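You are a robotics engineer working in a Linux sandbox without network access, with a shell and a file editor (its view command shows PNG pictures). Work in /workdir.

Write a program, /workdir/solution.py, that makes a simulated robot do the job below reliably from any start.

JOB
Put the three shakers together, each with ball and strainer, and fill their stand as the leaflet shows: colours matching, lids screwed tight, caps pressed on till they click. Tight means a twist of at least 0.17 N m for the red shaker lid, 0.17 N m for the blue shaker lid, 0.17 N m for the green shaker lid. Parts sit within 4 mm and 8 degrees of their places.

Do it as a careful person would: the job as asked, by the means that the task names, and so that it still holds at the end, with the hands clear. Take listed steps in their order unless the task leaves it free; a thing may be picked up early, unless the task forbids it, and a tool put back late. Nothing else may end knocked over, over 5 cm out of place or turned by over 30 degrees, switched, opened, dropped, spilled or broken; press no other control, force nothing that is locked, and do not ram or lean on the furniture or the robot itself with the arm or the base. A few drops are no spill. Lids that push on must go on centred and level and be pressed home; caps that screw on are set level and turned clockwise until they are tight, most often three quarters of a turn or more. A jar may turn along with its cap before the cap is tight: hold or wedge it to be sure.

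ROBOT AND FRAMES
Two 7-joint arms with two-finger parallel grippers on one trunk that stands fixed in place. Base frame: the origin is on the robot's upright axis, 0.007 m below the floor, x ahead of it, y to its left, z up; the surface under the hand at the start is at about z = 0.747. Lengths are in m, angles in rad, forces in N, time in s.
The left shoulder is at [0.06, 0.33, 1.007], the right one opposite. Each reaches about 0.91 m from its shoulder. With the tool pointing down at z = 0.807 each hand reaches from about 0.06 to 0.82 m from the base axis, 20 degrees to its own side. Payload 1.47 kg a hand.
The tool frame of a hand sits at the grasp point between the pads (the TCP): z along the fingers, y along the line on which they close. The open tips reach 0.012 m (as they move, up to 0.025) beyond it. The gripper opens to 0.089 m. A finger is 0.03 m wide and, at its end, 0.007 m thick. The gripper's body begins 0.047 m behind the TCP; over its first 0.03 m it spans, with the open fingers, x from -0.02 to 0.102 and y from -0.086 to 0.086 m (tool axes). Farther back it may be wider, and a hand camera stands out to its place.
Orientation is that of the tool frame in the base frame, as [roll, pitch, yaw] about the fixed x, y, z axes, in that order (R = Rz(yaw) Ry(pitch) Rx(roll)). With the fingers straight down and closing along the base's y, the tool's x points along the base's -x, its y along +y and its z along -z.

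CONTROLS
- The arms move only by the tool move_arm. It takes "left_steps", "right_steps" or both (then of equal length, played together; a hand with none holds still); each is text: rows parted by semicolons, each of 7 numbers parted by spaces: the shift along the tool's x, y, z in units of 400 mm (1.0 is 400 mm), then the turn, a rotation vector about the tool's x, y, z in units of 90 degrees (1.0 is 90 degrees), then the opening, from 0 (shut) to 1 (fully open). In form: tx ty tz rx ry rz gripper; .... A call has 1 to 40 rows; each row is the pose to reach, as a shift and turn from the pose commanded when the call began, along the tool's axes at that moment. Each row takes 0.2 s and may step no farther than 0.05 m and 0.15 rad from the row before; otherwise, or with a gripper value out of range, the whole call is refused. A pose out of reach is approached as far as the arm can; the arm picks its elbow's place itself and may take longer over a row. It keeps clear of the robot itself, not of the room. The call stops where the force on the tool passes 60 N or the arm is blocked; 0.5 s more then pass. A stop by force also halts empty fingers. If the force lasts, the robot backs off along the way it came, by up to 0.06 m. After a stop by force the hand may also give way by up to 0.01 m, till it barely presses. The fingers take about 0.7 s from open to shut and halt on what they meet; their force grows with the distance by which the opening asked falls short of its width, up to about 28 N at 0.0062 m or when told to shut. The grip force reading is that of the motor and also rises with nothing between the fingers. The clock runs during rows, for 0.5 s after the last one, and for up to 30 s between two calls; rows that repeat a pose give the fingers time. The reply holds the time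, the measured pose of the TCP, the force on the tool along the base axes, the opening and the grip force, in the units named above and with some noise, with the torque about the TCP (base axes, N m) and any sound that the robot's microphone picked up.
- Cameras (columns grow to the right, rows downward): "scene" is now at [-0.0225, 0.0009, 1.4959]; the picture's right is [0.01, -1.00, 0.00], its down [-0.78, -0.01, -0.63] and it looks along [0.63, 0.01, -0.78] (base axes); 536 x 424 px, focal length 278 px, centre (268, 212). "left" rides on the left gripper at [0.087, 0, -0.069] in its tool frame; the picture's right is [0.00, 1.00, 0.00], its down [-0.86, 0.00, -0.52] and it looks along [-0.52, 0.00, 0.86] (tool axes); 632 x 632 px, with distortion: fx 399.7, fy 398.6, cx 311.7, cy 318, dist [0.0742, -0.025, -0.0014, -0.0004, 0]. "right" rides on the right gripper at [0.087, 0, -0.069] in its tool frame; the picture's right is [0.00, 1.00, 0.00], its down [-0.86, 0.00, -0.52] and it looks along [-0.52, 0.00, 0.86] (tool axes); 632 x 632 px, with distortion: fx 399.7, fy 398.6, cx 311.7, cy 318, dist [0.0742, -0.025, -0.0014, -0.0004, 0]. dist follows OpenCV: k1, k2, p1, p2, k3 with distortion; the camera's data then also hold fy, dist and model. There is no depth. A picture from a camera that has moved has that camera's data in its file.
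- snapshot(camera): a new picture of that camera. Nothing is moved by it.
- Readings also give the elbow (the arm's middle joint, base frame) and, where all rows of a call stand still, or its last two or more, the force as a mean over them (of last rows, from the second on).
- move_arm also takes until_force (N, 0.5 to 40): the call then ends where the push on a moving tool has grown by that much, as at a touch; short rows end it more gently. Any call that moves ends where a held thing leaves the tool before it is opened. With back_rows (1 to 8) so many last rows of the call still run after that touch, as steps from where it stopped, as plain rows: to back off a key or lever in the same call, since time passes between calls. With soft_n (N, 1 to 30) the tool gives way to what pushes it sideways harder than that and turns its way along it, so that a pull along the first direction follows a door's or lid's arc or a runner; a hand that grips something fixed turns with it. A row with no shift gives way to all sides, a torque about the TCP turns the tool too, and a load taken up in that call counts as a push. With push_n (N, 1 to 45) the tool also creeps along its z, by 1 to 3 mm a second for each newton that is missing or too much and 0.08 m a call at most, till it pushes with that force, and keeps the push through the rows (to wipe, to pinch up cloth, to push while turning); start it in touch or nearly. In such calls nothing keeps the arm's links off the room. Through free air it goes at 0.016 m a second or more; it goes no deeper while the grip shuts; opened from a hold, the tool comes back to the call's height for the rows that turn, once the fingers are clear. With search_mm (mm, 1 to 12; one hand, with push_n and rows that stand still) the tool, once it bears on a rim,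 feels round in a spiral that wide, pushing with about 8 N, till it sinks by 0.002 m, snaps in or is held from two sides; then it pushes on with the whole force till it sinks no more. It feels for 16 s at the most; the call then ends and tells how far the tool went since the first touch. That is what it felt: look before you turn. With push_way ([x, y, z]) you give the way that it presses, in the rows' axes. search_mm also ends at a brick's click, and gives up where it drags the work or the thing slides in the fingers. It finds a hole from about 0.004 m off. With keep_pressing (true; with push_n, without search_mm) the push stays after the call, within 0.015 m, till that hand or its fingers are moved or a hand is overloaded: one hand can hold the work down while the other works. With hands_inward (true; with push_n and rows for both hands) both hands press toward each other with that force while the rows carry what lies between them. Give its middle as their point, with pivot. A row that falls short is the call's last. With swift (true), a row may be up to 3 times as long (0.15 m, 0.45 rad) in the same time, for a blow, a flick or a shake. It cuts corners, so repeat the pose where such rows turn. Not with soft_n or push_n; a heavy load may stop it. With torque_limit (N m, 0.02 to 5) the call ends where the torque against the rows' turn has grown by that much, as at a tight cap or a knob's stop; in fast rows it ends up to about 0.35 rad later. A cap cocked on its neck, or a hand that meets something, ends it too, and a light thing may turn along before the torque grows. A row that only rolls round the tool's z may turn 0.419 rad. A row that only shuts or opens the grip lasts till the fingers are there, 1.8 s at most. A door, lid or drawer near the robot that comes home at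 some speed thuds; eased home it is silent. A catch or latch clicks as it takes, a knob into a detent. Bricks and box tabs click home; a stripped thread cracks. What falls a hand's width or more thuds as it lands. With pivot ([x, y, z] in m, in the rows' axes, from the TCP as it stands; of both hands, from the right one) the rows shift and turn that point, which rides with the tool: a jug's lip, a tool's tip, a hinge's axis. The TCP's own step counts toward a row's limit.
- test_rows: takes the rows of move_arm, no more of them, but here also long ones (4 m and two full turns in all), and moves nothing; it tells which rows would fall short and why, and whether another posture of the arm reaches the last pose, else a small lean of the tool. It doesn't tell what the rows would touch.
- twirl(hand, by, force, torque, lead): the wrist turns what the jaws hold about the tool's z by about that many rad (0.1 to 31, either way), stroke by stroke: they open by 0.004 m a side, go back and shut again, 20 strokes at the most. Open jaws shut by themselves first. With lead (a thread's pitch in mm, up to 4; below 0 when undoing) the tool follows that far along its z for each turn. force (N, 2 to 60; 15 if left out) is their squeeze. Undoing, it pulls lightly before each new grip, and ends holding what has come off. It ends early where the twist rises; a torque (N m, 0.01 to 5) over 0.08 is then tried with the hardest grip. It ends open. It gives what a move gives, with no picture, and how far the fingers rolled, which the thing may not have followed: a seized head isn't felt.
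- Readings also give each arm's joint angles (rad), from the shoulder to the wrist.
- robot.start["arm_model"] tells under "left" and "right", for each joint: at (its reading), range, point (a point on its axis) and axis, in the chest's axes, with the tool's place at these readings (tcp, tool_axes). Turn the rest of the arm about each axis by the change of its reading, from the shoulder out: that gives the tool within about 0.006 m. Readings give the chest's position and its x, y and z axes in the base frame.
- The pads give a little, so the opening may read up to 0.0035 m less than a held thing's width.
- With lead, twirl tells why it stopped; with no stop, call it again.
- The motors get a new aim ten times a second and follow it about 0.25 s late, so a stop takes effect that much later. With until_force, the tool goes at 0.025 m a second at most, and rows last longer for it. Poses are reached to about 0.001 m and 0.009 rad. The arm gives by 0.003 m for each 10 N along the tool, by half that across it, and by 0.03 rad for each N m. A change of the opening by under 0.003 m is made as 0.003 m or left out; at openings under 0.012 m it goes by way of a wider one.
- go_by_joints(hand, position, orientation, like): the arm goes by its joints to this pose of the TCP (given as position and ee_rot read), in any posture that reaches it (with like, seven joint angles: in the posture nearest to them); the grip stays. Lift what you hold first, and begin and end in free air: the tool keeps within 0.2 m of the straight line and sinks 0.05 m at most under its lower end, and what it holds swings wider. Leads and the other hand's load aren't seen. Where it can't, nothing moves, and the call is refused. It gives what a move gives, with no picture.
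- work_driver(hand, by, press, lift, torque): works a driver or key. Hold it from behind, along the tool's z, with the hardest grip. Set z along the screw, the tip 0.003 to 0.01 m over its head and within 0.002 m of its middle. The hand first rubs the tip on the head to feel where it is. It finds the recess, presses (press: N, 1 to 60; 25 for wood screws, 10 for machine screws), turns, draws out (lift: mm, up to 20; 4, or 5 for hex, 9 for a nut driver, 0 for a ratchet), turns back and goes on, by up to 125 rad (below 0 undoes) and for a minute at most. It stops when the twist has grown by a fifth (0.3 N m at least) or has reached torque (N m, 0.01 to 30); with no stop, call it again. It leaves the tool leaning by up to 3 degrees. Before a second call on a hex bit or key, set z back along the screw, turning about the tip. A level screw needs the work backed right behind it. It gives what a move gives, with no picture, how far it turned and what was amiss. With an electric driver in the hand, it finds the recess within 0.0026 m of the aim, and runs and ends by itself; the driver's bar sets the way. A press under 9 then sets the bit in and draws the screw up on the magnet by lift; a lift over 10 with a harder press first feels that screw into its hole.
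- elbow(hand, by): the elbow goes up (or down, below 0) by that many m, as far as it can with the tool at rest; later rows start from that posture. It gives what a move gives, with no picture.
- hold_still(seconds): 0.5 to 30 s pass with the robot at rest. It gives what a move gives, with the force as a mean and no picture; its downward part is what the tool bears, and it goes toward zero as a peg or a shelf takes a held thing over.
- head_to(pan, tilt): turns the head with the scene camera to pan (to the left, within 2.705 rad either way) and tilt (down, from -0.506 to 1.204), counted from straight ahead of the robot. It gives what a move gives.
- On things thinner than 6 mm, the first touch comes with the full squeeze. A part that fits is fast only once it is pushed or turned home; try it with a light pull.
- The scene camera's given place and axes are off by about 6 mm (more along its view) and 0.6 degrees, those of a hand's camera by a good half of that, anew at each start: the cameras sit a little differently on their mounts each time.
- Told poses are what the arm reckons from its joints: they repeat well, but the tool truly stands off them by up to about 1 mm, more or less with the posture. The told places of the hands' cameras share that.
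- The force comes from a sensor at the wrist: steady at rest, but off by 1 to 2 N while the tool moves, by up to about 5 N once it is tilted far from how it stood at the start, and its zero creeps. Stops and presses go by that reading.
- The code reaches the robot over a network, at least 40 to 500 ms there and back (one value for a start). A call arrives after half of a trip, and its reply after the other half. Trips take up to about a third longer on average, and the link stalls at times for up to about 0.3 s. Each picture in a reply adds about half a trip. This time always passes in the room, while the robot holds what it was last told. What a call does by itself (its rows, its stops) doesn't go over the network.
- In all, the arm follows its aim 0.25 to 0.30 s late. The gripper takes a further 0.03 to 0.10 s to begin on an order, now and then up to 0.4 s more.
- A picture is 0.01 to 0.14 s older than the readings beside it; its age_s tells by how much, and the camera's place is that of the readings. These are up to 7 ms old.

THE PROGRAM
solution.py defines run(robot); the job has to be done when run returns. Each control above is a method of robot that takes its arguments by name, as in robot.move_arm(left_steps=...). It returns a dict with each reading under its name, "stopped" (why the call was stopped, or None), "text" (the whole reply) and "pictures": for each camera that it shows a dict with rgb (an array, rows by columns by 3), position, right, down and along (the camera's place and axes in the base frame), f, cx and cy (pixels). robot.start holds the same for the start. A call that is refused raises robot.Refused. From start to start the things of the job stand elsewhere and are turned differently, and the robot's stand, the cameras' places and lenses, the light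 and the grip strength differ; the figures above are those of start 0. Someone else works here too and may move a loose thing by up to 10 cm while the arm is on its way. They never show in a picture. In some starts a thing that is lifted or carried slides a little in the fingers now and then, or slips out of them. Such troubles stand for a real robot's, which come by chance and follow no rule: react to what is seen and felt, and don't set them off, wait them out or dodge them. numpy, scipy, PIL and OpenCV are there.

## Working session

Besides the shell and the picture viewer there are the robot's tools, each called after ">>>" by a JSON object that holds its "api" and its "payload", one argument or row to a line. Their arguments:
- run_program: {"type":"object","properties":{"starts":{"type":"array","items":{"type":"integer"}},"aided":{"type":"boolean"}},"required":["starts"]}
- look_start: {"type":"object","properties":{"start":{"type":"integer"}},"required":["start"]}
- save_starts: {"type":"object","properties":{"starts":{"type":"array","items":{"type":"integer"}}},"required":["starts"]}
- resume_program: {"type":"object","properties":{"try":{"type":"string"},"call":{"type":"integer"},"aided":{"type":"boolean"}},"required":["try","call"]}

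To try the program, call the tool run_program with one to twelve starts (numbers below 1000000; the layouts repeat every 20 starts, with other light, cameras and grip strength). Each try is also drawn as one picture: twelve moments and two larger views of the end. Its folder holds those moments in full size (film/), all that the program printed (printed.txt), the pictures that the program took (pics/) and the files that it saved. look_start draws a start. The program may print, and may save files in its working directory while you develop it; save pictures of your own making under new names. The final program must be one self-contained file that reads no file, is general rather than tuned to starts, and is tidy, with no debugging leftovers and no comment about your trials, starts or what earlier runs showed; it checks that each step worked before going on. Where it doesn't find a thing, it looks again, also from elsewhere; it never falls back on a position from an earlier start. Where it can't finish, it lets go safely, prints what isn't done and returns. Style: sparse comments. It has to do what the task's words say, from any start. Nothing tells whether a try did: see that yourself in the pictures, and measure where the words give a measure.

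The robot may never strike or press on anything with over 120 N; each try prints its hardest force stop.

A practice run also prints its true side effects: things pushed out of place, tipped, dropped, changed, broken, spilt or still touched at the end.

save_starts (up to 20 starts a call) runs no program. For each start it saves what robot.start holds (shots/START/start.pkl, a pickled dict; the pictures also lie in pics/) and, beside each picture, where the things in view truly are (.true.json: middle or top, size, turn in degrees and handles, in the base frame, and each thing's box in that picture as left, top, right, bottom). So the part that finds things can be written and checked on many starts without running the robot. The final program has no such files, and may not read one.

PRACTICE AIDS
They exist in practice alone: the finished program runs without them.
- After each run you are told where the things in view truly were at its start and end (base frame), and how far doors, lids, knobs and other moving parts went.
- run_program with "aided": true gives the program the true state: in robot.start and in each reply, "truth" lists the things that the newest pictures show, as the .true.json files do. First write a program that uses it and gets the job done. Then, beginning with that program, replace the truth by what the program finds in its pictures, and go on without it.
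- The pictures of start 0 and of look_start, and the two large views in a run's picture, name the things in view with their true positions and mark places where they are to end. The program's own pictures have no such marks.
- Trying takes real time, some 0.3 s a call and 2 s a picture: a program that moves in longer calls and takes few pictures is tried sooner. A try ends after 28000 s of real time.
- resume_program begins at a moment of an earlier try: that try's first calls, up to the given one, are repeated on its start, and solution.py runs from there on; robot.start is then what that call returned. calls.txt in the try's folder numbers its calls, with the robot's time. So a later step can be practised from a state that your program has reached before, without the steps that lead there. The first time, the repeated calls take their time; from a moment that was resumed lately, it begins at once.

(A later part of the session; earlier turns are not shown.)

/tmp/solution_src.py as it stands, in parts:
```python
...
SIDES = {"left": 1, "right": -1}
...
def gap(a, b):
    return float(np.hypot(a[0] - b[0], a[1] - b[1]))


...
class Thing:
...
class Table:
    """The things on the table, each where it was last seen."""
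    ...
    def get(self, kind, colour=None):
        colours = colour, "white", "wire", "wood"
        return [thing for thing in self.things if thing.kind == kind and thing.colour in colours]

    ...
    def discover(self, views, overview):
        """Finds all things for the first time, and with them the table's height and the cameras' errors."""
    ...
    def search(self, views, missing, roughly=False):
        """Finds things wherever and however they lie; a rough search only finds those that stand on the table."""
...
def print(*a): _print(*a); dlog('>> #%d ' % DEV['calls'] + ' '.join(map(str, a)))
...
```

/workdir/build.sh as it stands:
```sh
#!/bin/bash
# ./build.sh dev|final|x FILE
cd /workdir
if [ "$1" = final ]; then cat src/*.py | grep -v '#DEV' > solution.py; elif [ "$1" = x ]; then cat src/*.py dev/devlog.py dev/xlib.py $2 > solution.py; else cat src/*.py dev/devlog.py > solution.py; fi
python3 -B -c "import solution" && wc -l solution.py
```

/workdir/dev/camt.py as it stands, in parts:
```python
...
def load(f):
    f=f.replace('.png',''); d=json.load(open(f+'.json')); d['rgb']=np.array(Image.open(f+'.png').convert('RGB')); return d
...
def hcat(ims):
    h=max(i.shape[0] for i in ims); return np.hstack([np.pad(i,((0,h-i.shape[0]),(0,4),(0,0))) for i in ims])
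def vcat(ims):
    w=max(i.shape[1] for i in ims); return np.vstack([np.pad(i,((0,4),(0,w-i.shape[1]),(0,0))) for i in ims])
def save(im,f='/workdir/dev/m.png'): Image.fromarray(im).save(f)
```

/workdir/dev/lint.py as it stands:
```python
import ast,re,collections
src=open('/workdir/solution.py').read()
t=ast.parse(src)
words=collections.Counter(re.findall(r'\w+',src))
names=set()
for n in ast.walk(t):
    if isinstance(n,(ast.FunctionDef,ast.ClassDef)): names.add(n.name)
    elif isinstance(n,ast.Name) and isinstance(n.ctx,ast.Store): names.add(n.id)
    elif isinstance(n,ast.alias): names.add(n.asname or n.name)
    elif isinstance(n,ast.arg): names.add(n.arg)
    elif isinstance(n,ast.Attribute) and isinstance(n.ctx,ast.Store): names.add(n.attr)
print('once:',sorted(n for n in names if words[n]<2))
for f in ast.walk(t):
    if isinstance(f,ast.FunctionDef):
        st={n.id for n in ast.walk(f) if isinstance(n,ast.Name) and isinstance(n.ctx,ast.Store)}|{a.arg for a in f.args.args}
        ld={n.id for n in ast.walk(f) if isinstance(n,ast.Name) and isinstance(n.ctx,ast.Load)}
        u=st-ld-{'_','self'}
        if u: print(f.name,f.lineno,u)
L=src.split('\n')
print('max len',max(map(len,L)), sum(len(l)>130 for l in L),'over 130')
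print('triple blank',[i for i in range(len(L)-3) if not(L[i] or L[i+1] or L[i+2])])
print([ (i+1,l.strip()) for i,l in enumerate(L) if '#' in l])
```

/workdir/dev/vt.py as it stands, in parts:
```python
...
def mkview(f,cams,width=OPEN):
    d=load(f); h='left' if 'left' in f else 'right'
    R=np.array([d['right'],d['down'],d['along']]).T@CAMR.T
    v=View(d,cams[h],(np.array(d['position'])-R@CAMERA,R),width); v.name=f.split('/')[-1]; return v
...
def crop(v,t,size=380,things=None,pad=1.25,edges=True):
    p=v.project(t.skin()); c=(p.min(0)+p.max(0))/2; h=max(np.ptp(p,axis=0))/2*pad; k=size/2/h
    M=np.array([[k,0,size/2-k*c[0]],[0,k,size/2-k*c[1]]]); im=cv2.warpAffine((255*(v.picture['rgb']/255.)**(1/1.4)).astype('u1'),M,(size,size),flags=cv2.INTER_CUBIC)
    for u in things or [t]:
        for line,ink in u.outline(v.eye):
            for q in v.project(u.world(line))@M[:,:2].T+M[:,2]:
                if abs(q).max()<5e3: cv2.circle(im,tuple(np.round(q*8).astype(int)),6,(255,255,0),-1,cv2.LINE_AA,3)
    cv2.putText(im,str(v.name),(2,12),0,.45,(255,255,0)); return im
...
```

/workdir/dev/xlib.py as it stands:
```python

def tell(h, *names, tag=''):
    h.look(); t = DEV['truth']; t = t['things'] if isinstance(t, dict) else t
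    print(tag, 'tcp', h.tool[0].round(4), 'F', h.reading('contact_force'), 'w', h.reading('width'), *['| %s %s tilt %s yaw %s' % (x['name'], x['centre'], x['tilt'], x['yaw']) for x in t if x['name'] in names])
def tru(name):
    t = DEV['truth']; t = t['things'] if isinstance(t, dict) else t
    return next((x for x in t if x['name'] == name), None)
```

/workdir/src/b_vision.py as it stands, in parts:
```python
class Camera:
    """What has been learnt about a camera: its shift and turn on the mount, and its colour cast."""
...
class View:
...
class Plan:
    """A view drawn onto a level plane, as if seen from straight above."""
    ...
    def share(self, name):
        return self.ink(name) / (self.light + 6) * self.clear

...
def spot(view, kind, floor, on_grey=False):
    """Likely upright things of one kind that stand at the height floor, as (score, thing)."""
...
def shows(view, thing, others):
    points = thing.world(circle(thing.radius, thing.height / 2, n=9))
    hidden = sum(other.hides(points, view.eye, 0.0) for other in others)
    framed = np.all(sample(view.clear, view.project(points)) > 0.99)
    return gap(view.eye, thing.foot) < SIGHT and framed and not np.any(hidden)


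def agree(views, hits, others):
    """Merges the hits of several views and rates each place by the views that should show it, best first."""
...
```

```bash
cd /workdir; cat dev/an.sh; dev/an.sh 050 | cut -c1-200 | head -60; grep -n -i "strainer\|!" runs/050_start129/log.txt | cut -c1-190 | head -70
```

```text
python3 /workdir/dev/an.py $1
== 050_start129
strainer [0.476 0.154] -> red cup [0.636 0.082] left t0.0 y-0.2 -0.4 
    ! #147 ['stopped in row 5 (left hand): the held thing left the tool; the commanded pose is now the measured one']
    >> #147 red shaker's strainer: the strainer slipped out of the fingers
strainer [0.478 0.153] -> red cup [0.636 0.083] left t0.2 y-0.4 -0.4 
    ! #207 ['heard: thud', 'stopped in row 8 (left hand): the held thing left the tool; the commanded pose is now the measured one']
    >> #207 red shaker's strainer: the strainer slipped out of the fingers
strainer [0.477 0.154] -> red cup [0.636 0.083] left t0.4 y-0.4 -0.4 
    ! #267 ['heard: thud', 'stopped in row 5 (left hand): the held thing left the tool; the commanded pose is now the measured one']
    >> #267 red shaker's strainer: the strainer slipped out of the fingers
blue lid [ 0.536 -0.339] -> blue cup [ 0.5 -0.001] right t0.0 y0.8 0.6 
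    #482 seen blue lid d(0.0 0.0 0.0) lean0.0 q0.00
    >> #482 blue shaker's lid: the blue lid is not where it was
    #530 stock blue lid d(0.0 0.0 0.0) q0.00
cpu 87
== 050_start130
strainer [0.577 0.2 ] -> red cup [0.715 0.203] left t0.0 y-0.6 -0.2 
    set above 11.7 |#152 308s
red lid [ 0.566 -0.198] -> red cup [0.481 0.04 ] right t0.0 y0.3 0.7 
    #238 seen red loose shaker d(-0.2 0.9 0.2) lean0.0 q0.35
blue lid [ 0.629 -0.313] -> blue cup [0.48 0.039] right t0.0 y0.0 0.7 
    #315 seen blue loose shaker d(-0.3 1.0 0.1) lean0.0 q0.38
green lid [ 0.709 -0.196] -> green cup [0.48 0.04] right t0.0 y0.6 0.7 
    #394 seen green loose shaker d(-0.2 1.1 0.9) lean0.0 q0.39
cpu 33
== 050_start131
cpu 35
== 050_start132
blue shaker [ 0.56 -0.077] -> stand [0.789 0.097] left t0.6 y-0.7 -0.1 
    #340 seen blue shaker d(0.0 -0.6 0.3) lean0.0 q0.43
green lid [ 0.72 -0.184] -> green cup [ 0.638 -0.077] right t0.0 y0.8 0.4 
    set above 4.6 |#380 859s
    set above 4.2 |#386 871s
    set above 4.4 |#392 883s
blue cap [ 0.6 -0.251] -> blue cap [0.54 0.06] right t0.2 y0.1 0.7 
    #472 seen blue cap d(-1.1 -0.2 0.0) lean0.0 q0.03
    >> #472 blue shaker's cap: the blue cap is not where it was
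    #519 stock blue cap d(0.0 0.0 0.0) q0.00
cpu 48
== 050_start133
    #49 stock green cup d(-2.3 -3.7 2.7) q0.19
tub [ 0.492 -0.02 ] -> tub [0.46 0.02] left t0.0 y-0.7 -0.7 
    set above -3.9 |#215 473s
cpu 46
== 050_start135
tub [0.621 0.144] -> tub [0.6 0.1] left t0.0 y-0.3 1.4 
    >> #105 stand within reach: the ball was hemmed in
strainer [ 0.481 -0.04 ] -> green cup [0.631 0.246] left t0.0 y-0.7 -0.1 
    #250 seen strainer d(-3.7 7.9 0.1) lean0.0 q0.02
    >> #250 green shaker's strainer: the strainer is not where it was
    #297 stock strainer d(2.2 -1.0 -0.0) q0.00
blue lid [0.691 0.028] -> blue cup [ 0.481 -0.041] left t0.2 y-0.6 -0.7 
    #433 seen blue loose shaker d(-0.2 -0.5 -0.3) lean0.0 q0.43
cpu 49
== 050_start138
blue lid [ 0.598 -0.176] -> blue cup [ 0.481 -0.041] right t0.0 y-0.1 0.6 
    #365 seen blue loose shaker d(0.2 -0.6 0.1) lean0.0 q0.34
cpu 37
32:   ! #108 ['heard: thud']
39:   ! #122 ['heard: thud']
46:   ! #137 ['heard: thud']
48:strainer [0.476 0.154] -> red cup [0.636 0.082] left t0.0 y-0.2 -0.4 |#140 303s thud
49:   #142 seen strainer d(-0.2 -0.2 -1.4) lean0.0 q0.95
50:   #144 seen strainer d(-0.2 -0.1 -0.0) lean0.0 q0.86
51:   #146 seen strainer d(0.4 0.0 1.0) lean0.0 q0.81
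52:   ! #147 ['stopped in row 5 (left hand): the held thing left the tool; the commanded pose is now the measured one']
53:>> #147 red shaker's strainer: the strainer slipped out of the fingers
54:   #198 found strainer 232.30 [0.478 0.153 0.756] l0.03 y0.3 | 0.60 [0.475 0.156 0.754] l2.46 y2.3
55:strainer [0.478 0.153] -> red cup [0.636 0.083] left t0.2 y-0.4 -0.4 |#198 428s
56:   #201 seen strainer d(-0.8 -0.0 -0.7) lean0.0 q1.00
57:   #203 seen strainer d(-0.3 -0.1 -0.1) lean0.0 q1.00
58:   #205 seen strainer d(-0.2 0.0 0.1) lean0.0 q1.00
59:   ! #207 ['heard: thud', 'stopped in row 8 (left hand): the held thing left the tool; the commanded pose is now the measured one']
60:>> #207 red shaker's strainer: the strainer slipped out of the fingers
61:   #258 found strainer 232.30 [0.477 0.154 0.756] l0.03 y0.2 | -15.00 [0.553 0.674 0.753] l0.02 y1.3
62:strainer [0.477 0.154] -> red cup [0.636 0.083] left t0.4 y-0.4 -0.4 |#258 568s thud
63:   #261 seen strainer d(-0.7 -0.2 -0.5) lean0.0 q0.96
64:   #263 seen strainer d(-0.1 -0.3 0.1) lean0.0 q0.92
65:   #265 seen strainer d(0.2 0.2 0.2) lean0.0 q0.97
66:   ! #267 ['heard: thud', 'stopped in row 5 (left hand): the held thing left the tool; the commanded pose is now the measured one']
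67:>> #267 red shaker's strainer: the strainer slipped out of the fingers
68:   #318 found strainer 232.30 [0.477 0.154 0.757] l0.02 y0.5 | -15.00 [0.549 0.674 0.758] l0.02 y1.3
69:strainer [0.477 0.154] -> red cup [0.636 0.083] left t0.0 y-0.2 -0.4 |#318 706s thud
70:   #321 seen strainer d(-1.1 -0.3 -0.7) lean0.0 q0.97
71:   #323 seen strainer d(-0.3 0.1 0.1) lean0.0 q0.96
72:   #325 seen strainer d(0.1 0.1 1.6) lean0.0 q0.97
75:   #334 seen strainer d(-0.8 0.7 -2.4) lean0.0 q0.84
76:strainer [0.823 0.106] -> blue cup [ 0.66  -0.004] left t0.6 y-0.7 -0.5 |#334 746s
77:   #336 seen strainer d(0.7 -0.4 -2.6) lean0.0 q1.00
78:   #338 seen strainer d(-0.1 0.2 -0.3) lean0.0 q1.00
79:   #340 seen strainer d(-0.2 -0.0 -0.2) lean0.0 q0.37
82:   #349 seen strainer d(-0.7 0.3 -0.9) lean0.0 q0.84
83:strainer [ 0.48  -0.112] -> green cup [ 0.685 -0.091] right t0.2 y0.5 0.4 |#349 773s
84:   #354 seen strainer d(-1.0 -0.7 -1.4) lean0.0 q1.00
85:   #356 seen strainer d(-0.2 0.0 -0.4) lean0.0 q1.00
86:   #358 seen strainer d(0.0 -0.2 -0.2) lean0.0 q0.95
89:   #367 seen strainer d(-0.4 0.5 -1.1) lean0.0 q0.67
117:   ! #437 ['stopped: the twist at the wrist rose to the torque asked for']
154:   ! #565 ['stopped: the twist at the wrist rose to the torque asked for']
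186:   ! #642 ['stopped: the twist at the wrist rose to the torque asked for']
208:   ! #693 ['heard: snap']
220:   ! #722 ['heard: snap']
232:   ! #747 ['heard: snap']
```

```bash
cd /workdir; grep -n -A26 "^green lid" runs/050_start132/log.txt | cut -c1-170; python3 - <<'E'
import glob,re,collections,numpy as np
Q=collections.defaultdict(list)
for f in glob.glob('/workdir/runs/0[345]*/log.txt'):
    if not re.search(r'/(034|042|043|045|050)_',f): continue
    L=open(f).read().split('\n')
    for i,l in enumerate(L):
        if l.startswith('holding'):
            qs=[float(re.search(r' q(\d\.\d+)',x)[1]) for x in L[i-4:i] if 'seen' in x and 'shaker' in x][-3:]
            if len(qs)==3:
                for k,q in enumerate(qs): Q[k].append(q)
    # lid attempts
    cur=None
    for l in L:
        if '->' in l and not l.startswith(' '): cur=[re.sub(r'^(red|blue|green) ','',l.split(' [')[0])+'>'+re.sub(r'^(red|blue|green) ','',l.split('-> ')[1].split(' [')[0]),0]; Q['n'].append(cur)
        if 'set above' in l and cur: cur[1]+=1
for k in range(3): print(k,len(Q[k]),np.sort(Q[k])[:8],np.median(Q[k]))
C=collections.defaultdict(collections.Counter)
for k,n in Q['n']: C[k][n]+=1
for k in C: print(k,dict(C[k]))
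E
```

```text
138:green lid [ 0.72  -0.184] -> green cup [ 0.638 -0.077] right t0.0 y0.8 0.4 |#368 835s
139-   #370 seen green lid d(-0.5 -0.9 -0.4) lean0.0 q0.86
140-   #372 seen green lid d(-0.4 -0.0 0.0) lean0.0 q0.62
141-   #374 seen green lid d(0.1 -0.9 -0.6) lean0.0 q0.63
142-   held #377 green lid d(0.6 0.0 1.1) lean0.7 q0.61
143-   #377 seen green cup d(2.1 -1.2 0.5) lean0.0 q0.88
144-   set above 4.6 |#380 859s
145-   held #383 green lid d(0.6 0.0 1.2) lean0.8 q0.67
146-   #383 seen green cup d(-0.2 0.3 0.3) lean0.0 q0.85
147-   set above 4.2 |#386 871s
148-   held #389 green lid d(0.6 -0.0 0.6) lean0.6 q0.63
149-   #389 seen green cup d(0.4 -0.1 -0.1) lean0.0 q0.90
150-   set above 4.4 |#392 883s
151-   held #395 green lid d(0.7 0.0 0.9) lean0.3 q0.80
152-   #395 seen green cup d(-0.1 0.1 -0.0) lean0.0 q0.88
153-   set above -1.6 |#398 896s
154-   #401 seen green lid d(-1.1 1.0 -1.4) lean1.1 q0.97
155-   #406 seen green loose shaker d(0.3 2.7 -2.5) lean0.0 q0.90
156-   #410 seen green loose shaker d(0.0 1.7 -0.0) lean0.0 q0.76
157-   #412 seen green loose shaker d(0.4 1.1 0.0) lean0.0 q0.80
158-holding left yaw -1.57 q [ 0.588  1.131 -0.461  1.424  2.121  1.653 -2.407] elbow [0.3099 0.1911 1.0888] |#412 924s
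159-   #415 seen green lid d(-1.6 -3.3 1.1) lean0.0 q0.94
160-   ! #418 ['stopped: the twist at the wrist rose to the torque asked for']
161-   twirl the twist at the wrist rose to the torque asked for 9.495 dz -3.7 |#418 978s
162-   #421 seen green lid d(0.4 4.5 -4.9) lean0.0 q0.94
163-   lid at 142.4 |#421 984s
164-green shaker [ 0.641 -0.072] -> stand [0.778 0.009] right t0.6 y0.4 0.8 |#425 995s
0 90 [0.83 0.86 0.86 0.86 0.88 0.9  0.9  0.9 ] 0.95
1 90 [0.47 0.49 0.51 0.52 0.53 0.54 0.54 0.55] 0.88
2 90 [0.34 0.35 0.38 0.39 0.4  0.41 0.43 0.43] 0.77
cup>stand {1: 93, 0: 1, 2: 1}
ball>cup {1: 90, 0: 13, 2: 2}
strainer>cup {1: 88, 0: 6, 2: 2}
lid>lid {1: 5}
cup>cup {1: 92}
lid>cup {1: 85, 3: 2, 0: 5, 4: 3}
shaker>stand {1: 83, 2: 7, 0: 1}
cap>shaker {0: 3, 1: 87}
tub>stand {1: 29, 0: 1}
strainer>strainer {1: 3}
tub>tub {0: 1, 1: 6}
cap>cap {1: 15, 0: 1}
ball>ball {1: 5}
```

```bash
cd /workdir; ./build.sh final; python3 dev/lint.py | head -5; grep -n -i "dev\|LOG\b\|truth\|open(\|pickle" solution.py; cp solution.py dev/final_051.py
```

```text
1782 solution.py
once: ['__str__']
hides 306 {'eye', 'margin'}
outline 309 {'eye'}
max len 120 0 over 130
triple blank []
433:        log = np.log(self.light + 8)
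434:        slope = np.dstack([cv2.Sobel(log, -1, 1, 0), cv2.Sobel(log, -1, 0, 1)]) / 8
700:    log, best = np.log(view.ink("white") + 8), (0, None)
703:        inner, outer = (sample(log, view.project(middles[:, None] + (edge + s * inward) @ axes.T)) for s in (1, -1))
```

>>> {"api": "run_program", "payload": {
  "starts": [134,136,137,139,140,141,142]
}}

```text
start 134: the program ran to its end; ended at 1439 s after 621 calls; force stops 0; side effects: none; picture: runs/051_start134/film.png
truly, at the start (base frame, m): shaker stand middle [0.69, 0.036, 0.75], turned -85.0 degrees; red shaker cup middle [0.441, 0.4, 0.812], turned -63.0 degrees; whisk ball middle [0.679, 0.266, 0.751], turned -72.0 degrees; strainer middle [0.583, 0.07, 0.745], turned -166.0 degrees; blue shaker cup middle [0.74, 0.379, 0.812], turned 161.0 degrees; whisk ball middle [0.426, 0.225, 0.751], turned 151.0 degrees; strainer middle [0.49, 0.049, 0.745], turned 123.0 degrees; green shaker cup middle [0.543, 0.35, 0.812], turned -128.0 degrees; whisk ball middle [0.478, 0.151, 0.751], turned -104.0 degrees; strainer middle [0.57, -0.162, 0.745], turned 58.0 degrees; whey tub middle [0.569, -0.023, 0.776], turned 5.0 degrees; red shaker lid middle [0.525, -0.259, 0.755], turned -4.0 degrees; red spout cap middle [0.452, -0.1, 0.743], turned 44.0 degrees; blue shaker lid middle [0.673, -0.35, 0.755], turned 8.0 degrees; blue spout cap middle [0.607, -0.3, 0.743], turned 92.0 degrees; green shaker lid middle [0.663, -0.212, 0.755], turned 116.0 degrees
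truly, at the end (base frame, m): shaker stand middle [0.69, 0.036, 0.75], turned -85.0 degrees; red shaker cup middle [0.679, 0.17, 0.82], turned -125.0 degrees; blue shaker cup middle [0.687, 0.081, 0.82], turned 125.0 degrees; green shaker cup middle [0.694, -0.01, 0.82], turned 167.0 degrees; whey tub middle [0.702, -0.098, 0.784], turned 6.0 degrees; red shaker lid middle [0.679, 0.17, 0.905], turned -173.0 degrees; red spout cap middle [0.679, 0.17, 0.921], turned 95.0 degrees; blue shaker lid middle [0.687, 0.081, 0.905], turned -156.0 degrees; blue spout cap middle [0.687, 0.081, 0.921], turned 122.0 degrees; green shaker lid middle [0.694, -0.01, 0.905], turned -19.0 degrees; green spout cap middle [0.694, -0.01, 0.921], turned 120.0 degrees; address label middle [0.52, 0.645, 0.809], turned -87.0 degrees; label feeder middle [0.546, 0.646, 0.772], turned -87.0 degrees
green shaker's lid: the green lid is not where it was
All three shakers and the tub are in the stand.

start 136: the program ran to its end; ended at 1587 s after 602 calls; force stops 0; side effects: none; picture: runs/051_start136/film.png
truly, at the start (base frame, m): shaker stand middle [0.693, 0.035, 0.763], turned -87.0 degrees; red shaker cup middle [0.455, 0.335, 0.825], turned 16.0 degrees; whisk ball middle [0.596, 0.161, 0.765], turned -3.0 degrees; strainer middle [0.508, 0.2, 0.758], turned -178.0 degrees; blue shaker cup middle [0.672, 0.422, 0.825], turned 68.0 degrees; whisk ball middle [0.729, 0.317, 0.765], turned 1.0 degrees; strainer middle [0.482, -0.06, 0.758], turned 28.0 degrees; green shaker cup middle [0.898, 0.223, 0.825], turned 143.0 degrees; whisk ball middle [0.445, 0.19, 0.765], turned 99.0 degrees; strainer middle [0.641, -0.203, 0.758], turned -61.0 degrees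; whey tub middle [0.544, -0.346, 0.789], turned -160.0 degrees; red shaker lid middle [0.538, -0.242, 0.768], turned 0.0 degrees; red spout cap middle [0.507, -0.149, 0.757], turned 82.0 degrees; blue shaker lid middle [0.51, 0.027, 0.768], turned 155.0 degrees; blue spout cap middle [0.448, -0.196, 0.757], turned -40.0 degrees; green shaker lid middle [0.639, -0.309, 0.768], turned 55.0 degrees
truly, at the end (base frame, m): shaker stand middle [0.693, 0.035, 0.763], turned -87.0 degrees; red shaker cup middle [0.686, 0.17, 0.833], turned -56.0 degrees; blue shaker cup middle [0.691, 0.079, 0.833], turned -4.0 degrees; green shaker cup middle [0.697, -0.01, 0.833], turned 107.0 degrees; whey tub middle [0.702, -0.099, 0.797], turned -126.0 degrees; red shaker lid middle [0.686, 0.17, 0.918], turned 121.0 degrees; red spout cap middle [0.686, 0.17, 0.935], turned 127.0 degrees; blue shaker lid middle [0.691, 0.079, 0.918], turned -59.0 degrees; blue spout cap middle [0.691, 0.079, 0.935], turned -26.0 degrees; green shaker lid middle [0.697, -0.01, 0.919], turned -80.0 degrees; green spout cap middle [0.697, -0.01, 0.935], turned 37.0 degrees; address label middle [0.514, 0.654, 0.823], turned -87.0 degrees; label feeder middle [0.54, 0.655, 0.785], turned -87.0 degrees
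All three shakers and the tub are in the stand.

start 137: the program ran to its end; ended at 1465 s after 672 calls; force stops 0; side effects: none; picture: runs/051_start137/film.png
truly, at the start (base frame, m): shaker stand middle [0.727, 0.075, 0.752], turned -87.0 degrees; red shaker cup middle [0.728, 0.334, 0.814], turned -2.0 degrees; whisk ball middle [0.614, 0.267, 0.753], turned 14.0 degrees; strainer middle [0.582, 0.192, 0.747], turned -106.0 degrees; blue shaker cup middle [0.93, 0.192, 0.814], turned 14.0 degrees; whisk ball middle [0.567, 0.375, 0.753], turned 137.0 degrees; strainer middle [0.494, -0.075, 0.747], turned 121.0 degrees; green shaker cup middle [0.647, 0.371, 0.814], turned -53.0 degrees; whisk ball middle [0.479, 0.269, 0.753], turned -118.0 degrees; strainer middle [0.471, 0.15, 0.747], turned 122.0 degrees; whey tub middle [0.543, -0.161, 0.778], turned -122.0 degrees; red shaker lid middle [0.68, -0.316, 0.757], turned 39.0 degrees; red spout cap middle [0.564, -0.279, 0.745], turned -102.0 degrees; blue shaker lid middle [0.577, 0.044, 0.757], turned 164.0 degrees; blue spout cap middle [0.477, -0.251, 0.745], turned 149.0 degrees; green shaker lid middle [0.576, -0.065, 0.757], turned -14.0 degrees
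truly, at the end (base frame, m): shaker stand middle [0.728, 0.075, 0.752], turned -87.0 degrees; red shaker cup middle [0.721, 0.209, 0.822], turned -66.0 degrees; blue shaker cup middle [0.726, 0.119, 0.822], turned -6.0 degrees; green shaker cup middle [0.731, 0.03, 0.822], turned -166.0 degrees; whey tub middle [0.735, -0.06, 0.786], turned -107.0 degrees; red shaker lid middle [0.721, 0.209, 0.907], turned -129.0 degrees; red spout cap middle [0.721, 0.209, 0.924], turned -45.0 degrees; blue shaker lid middle [0.726, 0.119, 0.907], turned -107.0 degrees; blue spout cap middle [0.726, 0.119, 0.923], turned -166.0 degrees; green shaker lid middle [0.731, 0.03, 0.907], turned 71.0 degrees; green spout cap middle [0.731, 0.03, 0.923], turned 97.0 degrees; cable sheave middle [0.532, -0.632, 0.745], turned -90.0 degrees
red shaker's lid: the red cup slipped out of the fingers
All three shakers and the tub are in the stand.

start 139: the program ran to its end; ended at 2388 s after 996 calls; force stops 0; side effects: none; picture: runs/051_start139/film.png
truly, at the start (base frame, m): shaker stand middle [0.651, 0.031, 0.75], turned 176.0 degrees; red shaker cup middle [0.473, 0.202, 0.812], turned 38.0 degrees; whisk ball middle [0.486, -0.066, 0.751], turned 72.0 degrees; strainer middle [0.421, -0.078, 0.745], turned -82.0 degrees; blue shaker cup middle [0.59, 0.339, 0.812], turned 107.0 degrees; whisk ball middle [0.616, 0.209, 0.751], turned 149.0 degrees; strainer middle [0.593, 0.135, 0.745], turned -73.0 degrees; green shaker cup middle [0.567, -0.153, 0.812], turned -16.0 degrees; whisk ball middle [0.367, 0.275, 0.751], turned -42.0 degrees; strainer middle [0.574, -0.271, 0.745], turned 111.0 degrees; whey tub middle [0.33, -0.309, 0.776], turned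 -103.0 degrees; red shaker lid middle [0.566, -0.512, 0.755], turned -142.0 degrees; red spout cap middle [0.396, -0.328, 0.743], turned 172.0 degrees; blue shaker lid middle [0.338, -0.466, 0.755], turned -141.0 degrees; blue spout cap middle [0.4, -0.255, 0.743], turned 44.0 degrees; green shaker lid middle [0.546, -0.386, 0.755], turned 172.0 degrees
truly, at the end (base frame, m): shaker stand middle [0.651, 0.031, 0.75], turned 176.0 degrees; red shaker cup middle [0.786, 0.022, 0.82], turned 30.0 degrees; blue shaker cup middle [0.697, 0.028, 0.82], turned 74.0 degrees; green shaker cup middle [0.607, 0.034, 0.82], turned -15.0 degrees; whey tub middle [0.517, 0.04, 0.784], turned 58.0 degrees; red shaker lid middle [0.786, 0.022, 0.905], turned 125.0 degrees; red spout cap middle [0.786, 0.022, 0.921], turned -152.0 degrees; blue shaker lid middle [0.697, 0.028, 0.905], turned 129.0 degrees; blue spout cap middle [0.697, 0.028, 0.921], turned 164.0 degrees; green shaker lid middle [0.607, 0.034, 0.905], turned 36.0 degrees; green spout cap middle [0.607, 0.034, 0.921], turned 6.0 degrees; address label middle [0.516, 0.528, 0.809], turned -95.0 degrees; label feeder middle [0.542, 0.526, 0.772], turned -95.0 degrees; red tape gun middle [0.454, 0.693, 0.763], turned -3.0 degrees
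blue shaker's ball: the ball slipped out of the fingers
red shaker in the stand: the red shaker slipped out of the fingers
green shaker's cap: the green cap slipped out of the fingers
All three shakers and the tub are in the stand.

start 140: the program ran to its end; ended at 1427 s after 587 calls; force stops 0; side effects: none; picture: runs/051_start140/film.png
truly, at the start (base frame, m): shaker stand middle [0.689, 0.073, 0.763], turned -86.0 degrees; red shaker cup middle [0.552, 0.211, 0.825], turned -177.0 degrees; whisk ball middle [0.418, 0.065, 0.764], turned -177.0 degrees; strainer middle [0.722, 0.318, 0.758], turned -22.0 degrees; blue shaker cup middle [0.818, 0.325, 0.825], turned -105.0 degrees; whisk ball middle [0.575, 0.378, 0.764], turned -67.0 degrees; strainer middle [0.532, 0.041, 0.758], turned 55.0 degrees; green shaker cup middle [0.473, 0.303, 0.825], turned 118.0 degrees; whisk ball middle [0.582, 0.312, 0.764], turned -44.0 degrees; strainer middle [0.435, -0.085, 0.758], turned 115.0 degrees; whey tub middle [0.444, -0.249, 0.789], turned 81.0 degrees; red shaker lid middle [0.713, -0.326, 0.768], turned -92.0 degrees; red spout cap middle [0.614, -0.29, 0.756], turned 102.0 degrees; blue shaker lid middle [0.618, -0.373, 0.768], turned -117.0 degrees; blue spout cap middle [0.593, -0.075, 0.756], turned 61.0 degrees; green shaker lid middle [0.686, -0.223, 0.768], turned -121.0 degrees
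truly, at the end (base frame, m): shaker stand middle [0.689, 0.073, 0.763], turned -86.0 degrees; red shaker cup middle [0.679, 0.207, 0.833], turned 137.0 degrees; blue shaker cup middle [0.686, 0.117, 0.833], turned -139.0 degrees; green shaker cup middle [0.693, 0.028, 0.833], turned 53.0 degrees; whey tub middle [0.7, -0.062, 0.797], turned 103.0 degrees; red shaker lid middle [0.679, 0.207, 0.918], turned 91.0 degrees; red spout cap middle [0.679, 0.207, 0.934], turned 160.0 degrees; blue shaker lid middle [0.686, 0.117, 0.918], turned 106.0 degrees; blue spout cap middle [0.686, 0.117, 0.934], turned 80.0 degrees; green shaker lid middle [0.693, 0.028, 0.918], turned 19.0 degrees; green spout cap middle [0.693, 0.028, 0.934], turned 120.0 degrees; address label middle [0.493, 0.652, 0.822], turned -87.0 degrees; label feeder middle [0.519, 0.654, 0.785], turned -87.0 degrees; cable sheave middle [0.516, -0.693, 0.756], turned -87.0 degrees
All three shakers and the tub are in the stand.

start 141: the program ran to its end; ended at 2981 s after 1200 calls; force stops 0; side effects: none; picture: runs/051_start141/film.png
truly, at the start (base frame, m): shaker stand middle [0.68, 0.202, 0.763], turned -85.0 degrees; red shaker cup middle [0.838, 0.462, 0.825], turned -74.0 degrees; whisk ball middle [0.405, 0.518, 0.764], turned 106.0 degrees; strainer middle [0.531, 0.358, 0.758], turned -170.0 degrees; blue shaker cup middle [0.67, 0.507, 0.825], turned -139.0 degrees; whisk ball middle [0.546, 0.555, 0.764], turned 178.0 degrees; strainer middle [0.495, 0.15, 0.758], turned -171.0 degrees; green shaker cup middle [0.48, 0.501, 0.825], turned -80.0 degrees; whisk ball middle [0.451, 0.207, 0.764], turned -77.0 degrees; strainer middle [0.826, 0.287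, 0.758], turned 30.0 degrees; whey tub middle [0.446, 0.296, 0.789], turned -158.0 degrees; red shaker lid middle [0.59, -0.159, 0.768], turned 178.0 degrees; red spout cap middle [0.486, -0.216, 0.756], turned -134.0 degrees; blue shaker lid middle [0.491, -0.082, 0.768], turned 165.0 degrees; blue spout cap middle [0.534, 0.007, 0.756], turned -23.0 degrees; green shaker lid middle [0.633, -0.068, 0.768], turned 9.0 degrees
truly, at the end (base frame, m): shaker stand middle [0.68, 0.202, 0.763], turned -85.0 degrees; red shaker cup middle [0.669, 0.338, 0.833], turned -82.0 degrees; whisk ball middle [0.405, 0.518, 0.764], turned 106.0 degrees; strainer middle [0.531, 0.358, 0.758], turned -170.0 degrees; blue shaker cup middle [0.677, 0.247, 0.833], turned 162.0 degrees; whisk ball middle [0.668, 0.335, 0.776], turned 139.0 degrees; strainer middle [0.495, 0.15, 0.758], turned -171.0 degrees; green shaker cup middle [0.684, 0.157, 0.833], turned -140.0 degrees; whisk ball middle [0.676, 0.249, 0.777], turned -65.0 degrees; strainer middle [0.482, 0.059, 0.758], turned 1.0 degrees; whey tub middle [0.446, 0.296, 0.789], turned -158.0 degrees; red shaker lid middle [0.59, -0.159, 0.768], turned 178.0 degrees; red spout cap middle [0.486, -0.216, 0.756], turned -134.0 degrees; blue shaker lid middle [0.491, -0.082, 0.768], turned 165.0 degrees; blue spout cap middle [0.534, 0.007, 0.756], turned -23.0 degrees; green shaker lid middle [0.633, -0.068, 0.768], turned 9.0 degrees
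green shaker's ball: the fingers missed the ball
green shaker's ball: the fingers missed the ball
the ball is not to be seen; looking again
green shaker's ball: the fingers missed the ball
the ball is not to be seen; looking again
green shaker's ball: the fingers missed the ball
the ball is not to be seen; looking again
green shaker's ball: the fingers missed the ball
green shaker's ball: the fingers missed the ball
the ball is not to be seen; looking again
green shaker's ball: the fingers missed the ball
the ball is not to be seen; looking again
green shaker's ball: the fingers missed the ball
the ball is not to be seen; looking again
green shaker's ball: the fingers missed the ball
the ball is not to be seen; looking again
green shaker's ball: the fingers missed the ball
green shaker's ball: the fingers missed the ball
the ball is not to be seen; looking again
green shaker's ball: the fingers missed the ball
Stopped because the step 'green shaker's ball' keeps failing. Not done: green shaker's ball, red shaker's strainer, blue shaker's strainer, green shaker's strainer, red shaker's lid, red lid tight, blue shaker's lid, blue lid tight, green shaker's lid, green lid tight, red shaker's cap, red cap clicked, blue shaker's cap, blue cap clicked, green shaker's cap, green cap clicked, tub in the stand.

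start 142: the program ran to its end; ended at 1426 s after 624 calls; force stops 0; side effects: none; picture: runs/051_start142/film.png
truly, at the start (base frame, m): shaker stand middle [0.703, 0.083, 0.764], turned -90.0 degrees; red shaker cup middle [0.522, 0.328, 0.826], turned -76.0 degrees; whisk ball middle [0.561, 0.257, 0.765], turned 176.0 degrees; blue shaker cup middle [0.851, 0.171, 0.826], turned -158.0 degrees; whisk ball middle [0.509, 0.406, 0.765], turned 119.0 degrees; strainer middle [0.577, 0.008, 0.759], turned -115.0 degrees; green shaker cup middle [0.615, 0.331, 0.826], turned 16.0 degrees; whisk ball middle [0.829, 0.302, 0.765], turned 18.0 degrees; strainer middle [0.469, -0.048, 0.759], turned -99.0 degrees; whey tub middle [0.516, -0.28, 0.79], turned -105.0 degrees; red shaker lid middle [0.707, -0.282, 0.769], turned 35.0 degrees; red spout cap middle [0.437, -0.218, 0.757], turned -110.0 degrees; blue shaker lid middle [0.568, 0.119, 0.769], turned -10.0 degrees; blue spout cap middle [0.581, -0.156, 0.757], turned 36.0 degrees; green shaker lid middle [0.704, -0.171, 0.769], turned -153.0 degrees; green spout cap middle [0.522, -0.209, 0.757], turned 135.0 degrees
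truly, at the end (base frame, m): shaker stand middle [0.703, 0.083, 0.764], turned -90.0 degrees; red shaker cup middle [0.703, 0.218, 0.834], turned -125.0 degrees; blue shaker cup middle [0.703, 0.128, 0.834], turned -175.0 degrees; green shaker cup middle [0.704, 0.038, 0.834], turned -66.0 degrees; whey tub middle [0.704, -0.051, 0.798], turned -76.0 degrees; red shaker lid middle [0.703, 0.218, 0.919], turned -130.0 degrees; red spout cap middle [0.703, 0.218, 0.935], turned -43.0 degrees; blue shaker lid middle [0.703, 0.128, 0.919], turned 96.0 degrees; blue spout cap middle [0.703, 0.128, 0.935], turned 73.0 degrees; green shaker lid middle [0.704, 0.038, 0.919], turned -26.0 degrees; green spout cap middle [0.704, 0.038, 0.935], turned -117.0 degrees; cable sheave middle [0.514, -0.64, 0.757], turned -90.0 degrees; address label middle [0.557, 0.705, 0.823], turned -90.0 degrees
blue shaker's strainer: the strainer is not where it was
All three shakers and the tub are in the stand.
```

```bash
cd /workdir; ls runs/051_start141/pics | wc -l; python3 - <<'E'
import glob,json
fs=sorted(glob.glob('/workdir/runs/051_start141/pics/*.json'),key=lambda f:int(f.split('/')[-1].split('_')[0]))
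for f in fs[:85]:
    d=json.load(open(f)); print(f.split('/')[-1],[round(x,3) for x in d['position']],end=' | ')
E
```

```text
868
000_left.json [0.31, 0.237, 1.128] | 000_scene.json [-0.021, 0.016, 1.5] | 000_right.json [0.3, -0.054, 1.153] | 009_left.json [0.379, 0.421, 1.151] | 011_left.json [0.579, 0.441, 1.151] | 014_left.json [0.769, 0.4, 1.162] | 016_left.json [0.759, 0.13, 1.161] | 019_left.json [0.559, 0.121, 1.151] | 021_left.json [0.38, 0.131, 1.15] | 024_left.json [0.501, 0.08, 1.132] | 028_left.json [0.599, 0.3, 1.112] | 032_left.json [0.579, 0.281, 1.332] | 039_right.json [0.38, -0.42, 1.151] | 041_right.json [0.58, -0.44, 1.151] | 044_right.json [0.77, -0.4, 1.16] | 046_right.json [0.76, -0.13, 1.161] | 049_right.json [0.56, -0.12, 1.151] | 051_right.json [0.381, -0.131, 1.151] | 054_right.json [0.499, -0.08, 1.13] | 058_right.json [0.6, -0.3, 1.11] | 062_right.json [0.581, -0.28, 1.33] | 067_scene.json [-0.021, 0.016, 1.5] | 071_left.json [0.874, 0.286, 0.927] | 073_left.json [0.874, 0.286, 0.881] | 076_left.json [0.874, 0.286, 0.881] | 081_left.json [0.521, 0.035, 0.9] | 088_left.json [0.522, 0.034, 0.925] | 091_left.json [0.869, 0.467, 1.047] | 094_left.json [0.869, 0.467, 1.002] | 096_left.json [0.868, 0.468, 1.003] | 099_left.json [0.698, 0.338, 1.053] | 106_left.json [0.698, 0.338, 1.055] | 109_left.json [0.752, 0.531, 1.013] | 111_left.json [0.753, 0.531, 0.968] | 113_left.json [0.753, 0.531, 0.968] | 118_left.json [0.741, 0.19, 1.02] | 125_left.json [0.741, 0.189, 1.02] | 127_left.json [0.558, 0.534, 1.013] | 129_left.json [0.559, 0.534, 0.968] | 131_left.json [0.559, 0.534, 0.968] | 136_left.json [0.752, 0.104, 1.019] | 143_left.json [0.752, 0.104, 1.021] | 146_left.json [0.623, 0.594, 0.893] | 149_left.json [0.623, 0.593, 0.847] | 153_left.json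 [0.705, 0.339, 1.03] | 160_left.json [0.668, 0.338, 1.057] | 162_left.json [0.505, 0.141, 0.893] | 164_left.json [0.505, 0.141, 0.848] | 169_left.json [0.712, 0.244, 1.031] | 175_left.json [0.676, 0.248, 1.057] | 181_right.json [0.672, -0.656, 0.934] | 183_right.json [0.67, -0.661, 0.89] | 192_left.json [0.379, 0.421, 1.151] | 194_left.json [0.579, 0.44, 1.151] | 197_left.json [0.77, 0.401, 1.16] | 199_left.json [0.759, 0.131, 1.161] | 201_left.json [0.559, 0.12, 1.152] | 203_left.json [0.38, 0.131, 1.152] | 205_left.json [0.501, 0.08, 1.132] | 209_left.json [0.599, 0.3, 1.112] | 212_left.json [0.58, 0.281, 1.331] | 218_right.json [0.38, -0.421, 1.15] | 220_right.json [0.58, -0.44, 1.15] | 222_right.json [0.77, -0.4, 1.161] | 224_right.json [0.76, -0.13, 1.161] | 226_right.json [0.559, -0.12, 1.15] | 228_right.json [0.381, -0.131, 1.15] | 231_right.json [0.5, -0.08, 1.131] | 234_right.json [0.6, -0.301, 1.11] | 237_right.json [0.58, -0.28, 1.33] | 244_right.json [0.672, -0.657, 0.934] | 246_right.json [0.67, -0.661, 0.889] | 255_left.json [0.379, 0.421, 1.152] | 257_left.json [0.579, 0.441, 1.152] | 259_left.json [0.769, 0.402, 1.162] | 261_left.json [0.758, 0.131, 1.162] | 263_left.json [0.559, 0.121, 1.152] | 266_left.json [0.38, 0.131, 1.151] | 268_left.json [0.501, 0.08, 1.132] | 271_left.json [0.599, 0.3, 1.111] | 274_left.json [0.58, 0.281, 1.331] | 280_right.json [0.381, -0.42, 1.151] | 282_right.json [0.581, -0.44, 1.151] | 284_right.json [0.77, -0.401, 1.161] | 286_right.json [0.761, -0.13, 1.161] | 
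```

View /workdir/runs/051_start141/film.png

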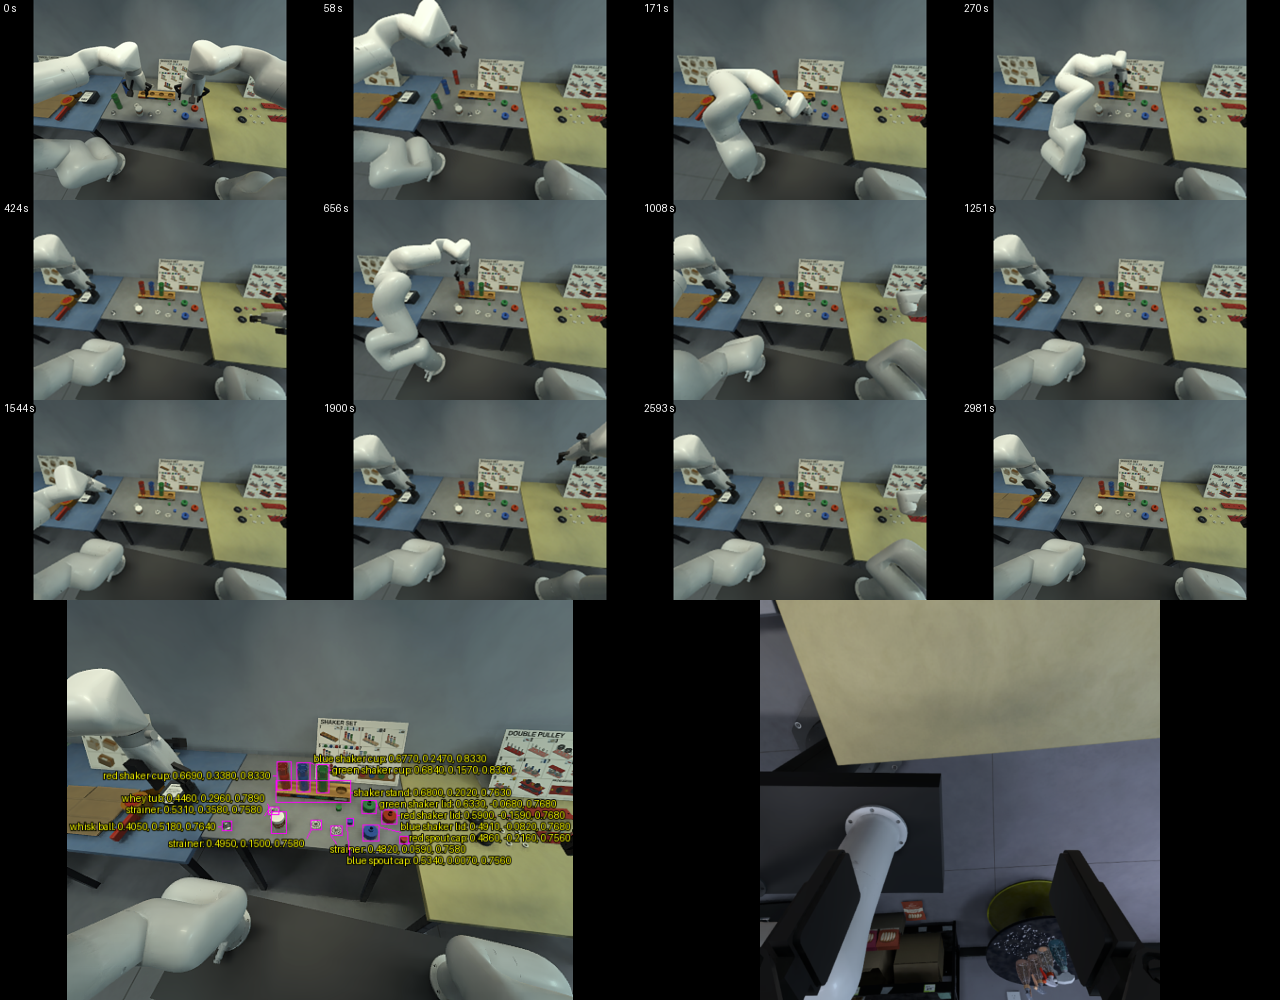

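```bash
cd /workdir/dev; cat > t54.py <<'E'
from vt import *
def first_survey(run):
    fs=sorted(glob.glob(f'/workdir/runs/{run}/pics/*.png'),key=lambda f:int(f.split('/')[-1].split('_')[0]))
    fs=[f for f in fs if '/000_' not in f][:19]
    if len(fs)<19 or 'scene' not in fs[18]: return None,None
    cams={h:Camera() for h in SIDES}
    return [mkview(f,cams) for f in fs[:18]],View(load(fs[18]),Camera())
if __name__=='__main__':
    V,S=first_survey('051_start141'); T=Table(); T.discover(V,S)
    print([t.foot.round(3) for t in T.get('ball')],'look',[t.foot.round(3) for t in T.lookalikes])
    for g in (True,False):
        H=[(v.name,h) for v in V for h in spot(v,'ball',T.floor,g)]
        for s,t in agree(V,[h for _,h in H],[t for t in T.things if t.kind!='ball'])[:6]:
            print(g,round(s,2),t.foot.round(3),[(n[:5],round(h[0],2)) for n,h in H if gap(h[1].foot,t.foot)<.012])
    rows=[]
    for t in [T.get('ball')[-1],Thing('ball','wire',np.array([.405,.518,T.floor]))]:
        near=sorted([v for v in V if shows(v,t,())],key=lambda v:gap(v.eye,t.foot))[:5]
        rows.append(hcat([crop(v,t,260,pad=4) for v in (near*5)[:5]]))
        print([round(float(np.median(Plan(v,T.floor,t.foot,.05).share('tint'))),2) for v in near])
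    save(vcat(rows),'m.png')
E
python3 t54.py
```

```text
Traceback (most recent call last):
  File "/workdir/dev/t54.py", line 9, in <module>
    V,S=first_survey('051_start141'); T=Table(); T.discover(V,S)
                                                 ~~~~~~~~~~^^^^^
  File "/tmp/solution_src.py", line 1133, in discover
    self.search(views, [Thing("ball", "wire", None) for _ in COLOURS], roughly=True)
    ~~~~~~~~~~~^^^^^^^^^^^^^^^^^^^^^^^^^^^^^^^^^^^^^^^^^^^^^^^^^^^^^^^^^^^^^^^^^^^^^
  File "/tmp/solution_src.py", line 1205, in search
    raise Trouble(f"the {thing} is not to be seen")
vt.Trouble: the ball is not to be seen
```

View /workdir/dev/m.png

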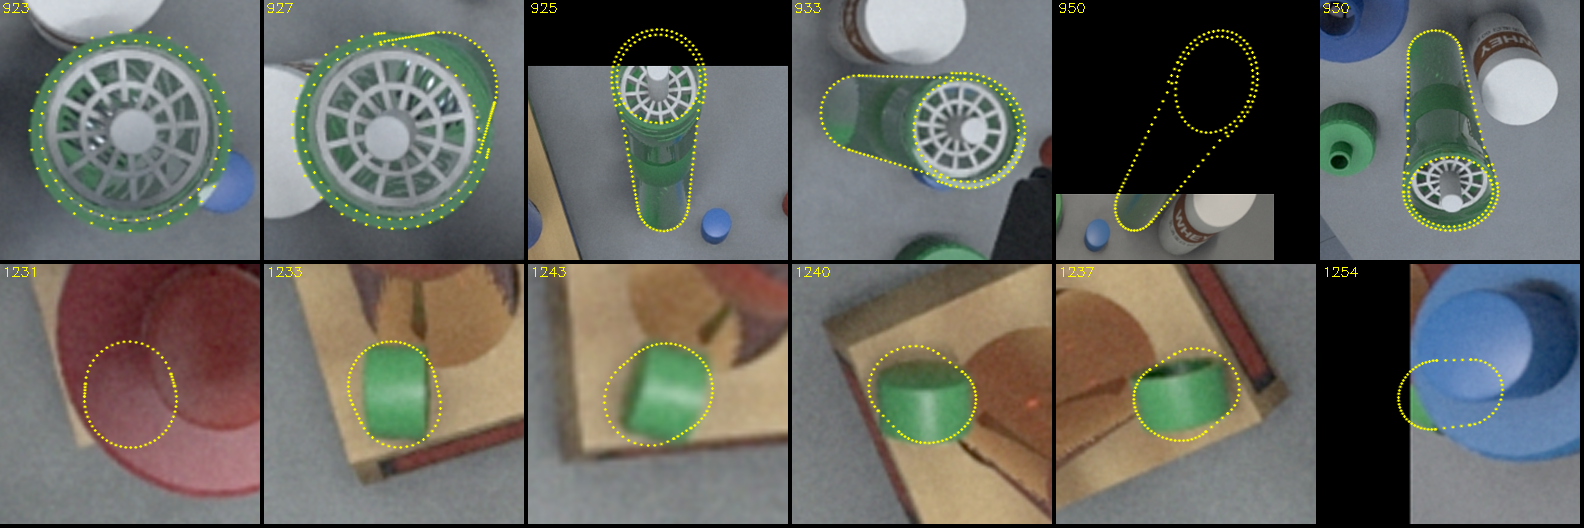

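```bash
cd /workdir/dev; python3 - <<'E'
s=open('t54.py').read()
s=s.replace("T=Table(); T.discover(V,S)\n","T=Table()\n    with suppress(Trouble): T.discover(V,S)\n")
s=s.replace("[T.get('ball')[-1],","[Thing('ball','wire',np.array([.598,-.615,T.floor])),")
open('t54.py','w').write(s)
E
python3 t54.py
```

```text
[array([0.451, 0.21 , 0.748]), array([0.545, 0.557, 0.748])] look []
True 0.39 [0.451 0.21  0.748] [('009_l', 0.44), ('019_l', 0.5), ('021_l', 0.51), ('024_l', 0.44), ('028_l', 0.5), ('032_l', 0.35)]
True 0.34 [0.545 0.557 0.748] [('011_l', 0.43), ('014_l', 0.67), ('032_l', 0.25)]
True 0.24 [0.403 0.517 0.748] [('009_l', 0.45), ('011_l', 0.27)]
True 0.23 [ 0.692 -0.665  0.748] [('044_r', 0.69)]
True 0.18 [ 0.651 -0.527  0.748] [('039_r', 0.38), ('044_r', 0.36)]
True 0.1 [ 0.549 -0.535  0.748] [('044_r', 0.52)]
False 0.39 [0.451 0.21  0.748] [('009_l', 0.44), ('019_l', 0.5), ('021_l', 0.51), ('024_l', 0.44), ('028_l', 0.5), ('032_l', 0.35)]
False 0.35 [ 0.551 -0.535  0.748] [('039_r', 0.43), ('041_r', 0.31), ('044_r', 0.52), ('062_r', 0.5)]
False 0.34 [0.545 0.557 0.748] [('011_l', 0.43), ('014_l', 0.67), ('032_l', 0.25)]
False 0.31 [ 0.651 -0.526  0.748] [('039_r', 0.4), ('041_r', 0.34), ('044_r', 0.36), ('062_r', 0.44)]
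False 0.24 [0.404 0.518 0.748] [('009_l', 0.45), ('011_l', 0.28)]
False 0.23 [ 0.692 -0.665  0.748] [('044_r', 0.69)]
[0.22, 0.26, 0.23]
[0.01, 0.24]
```

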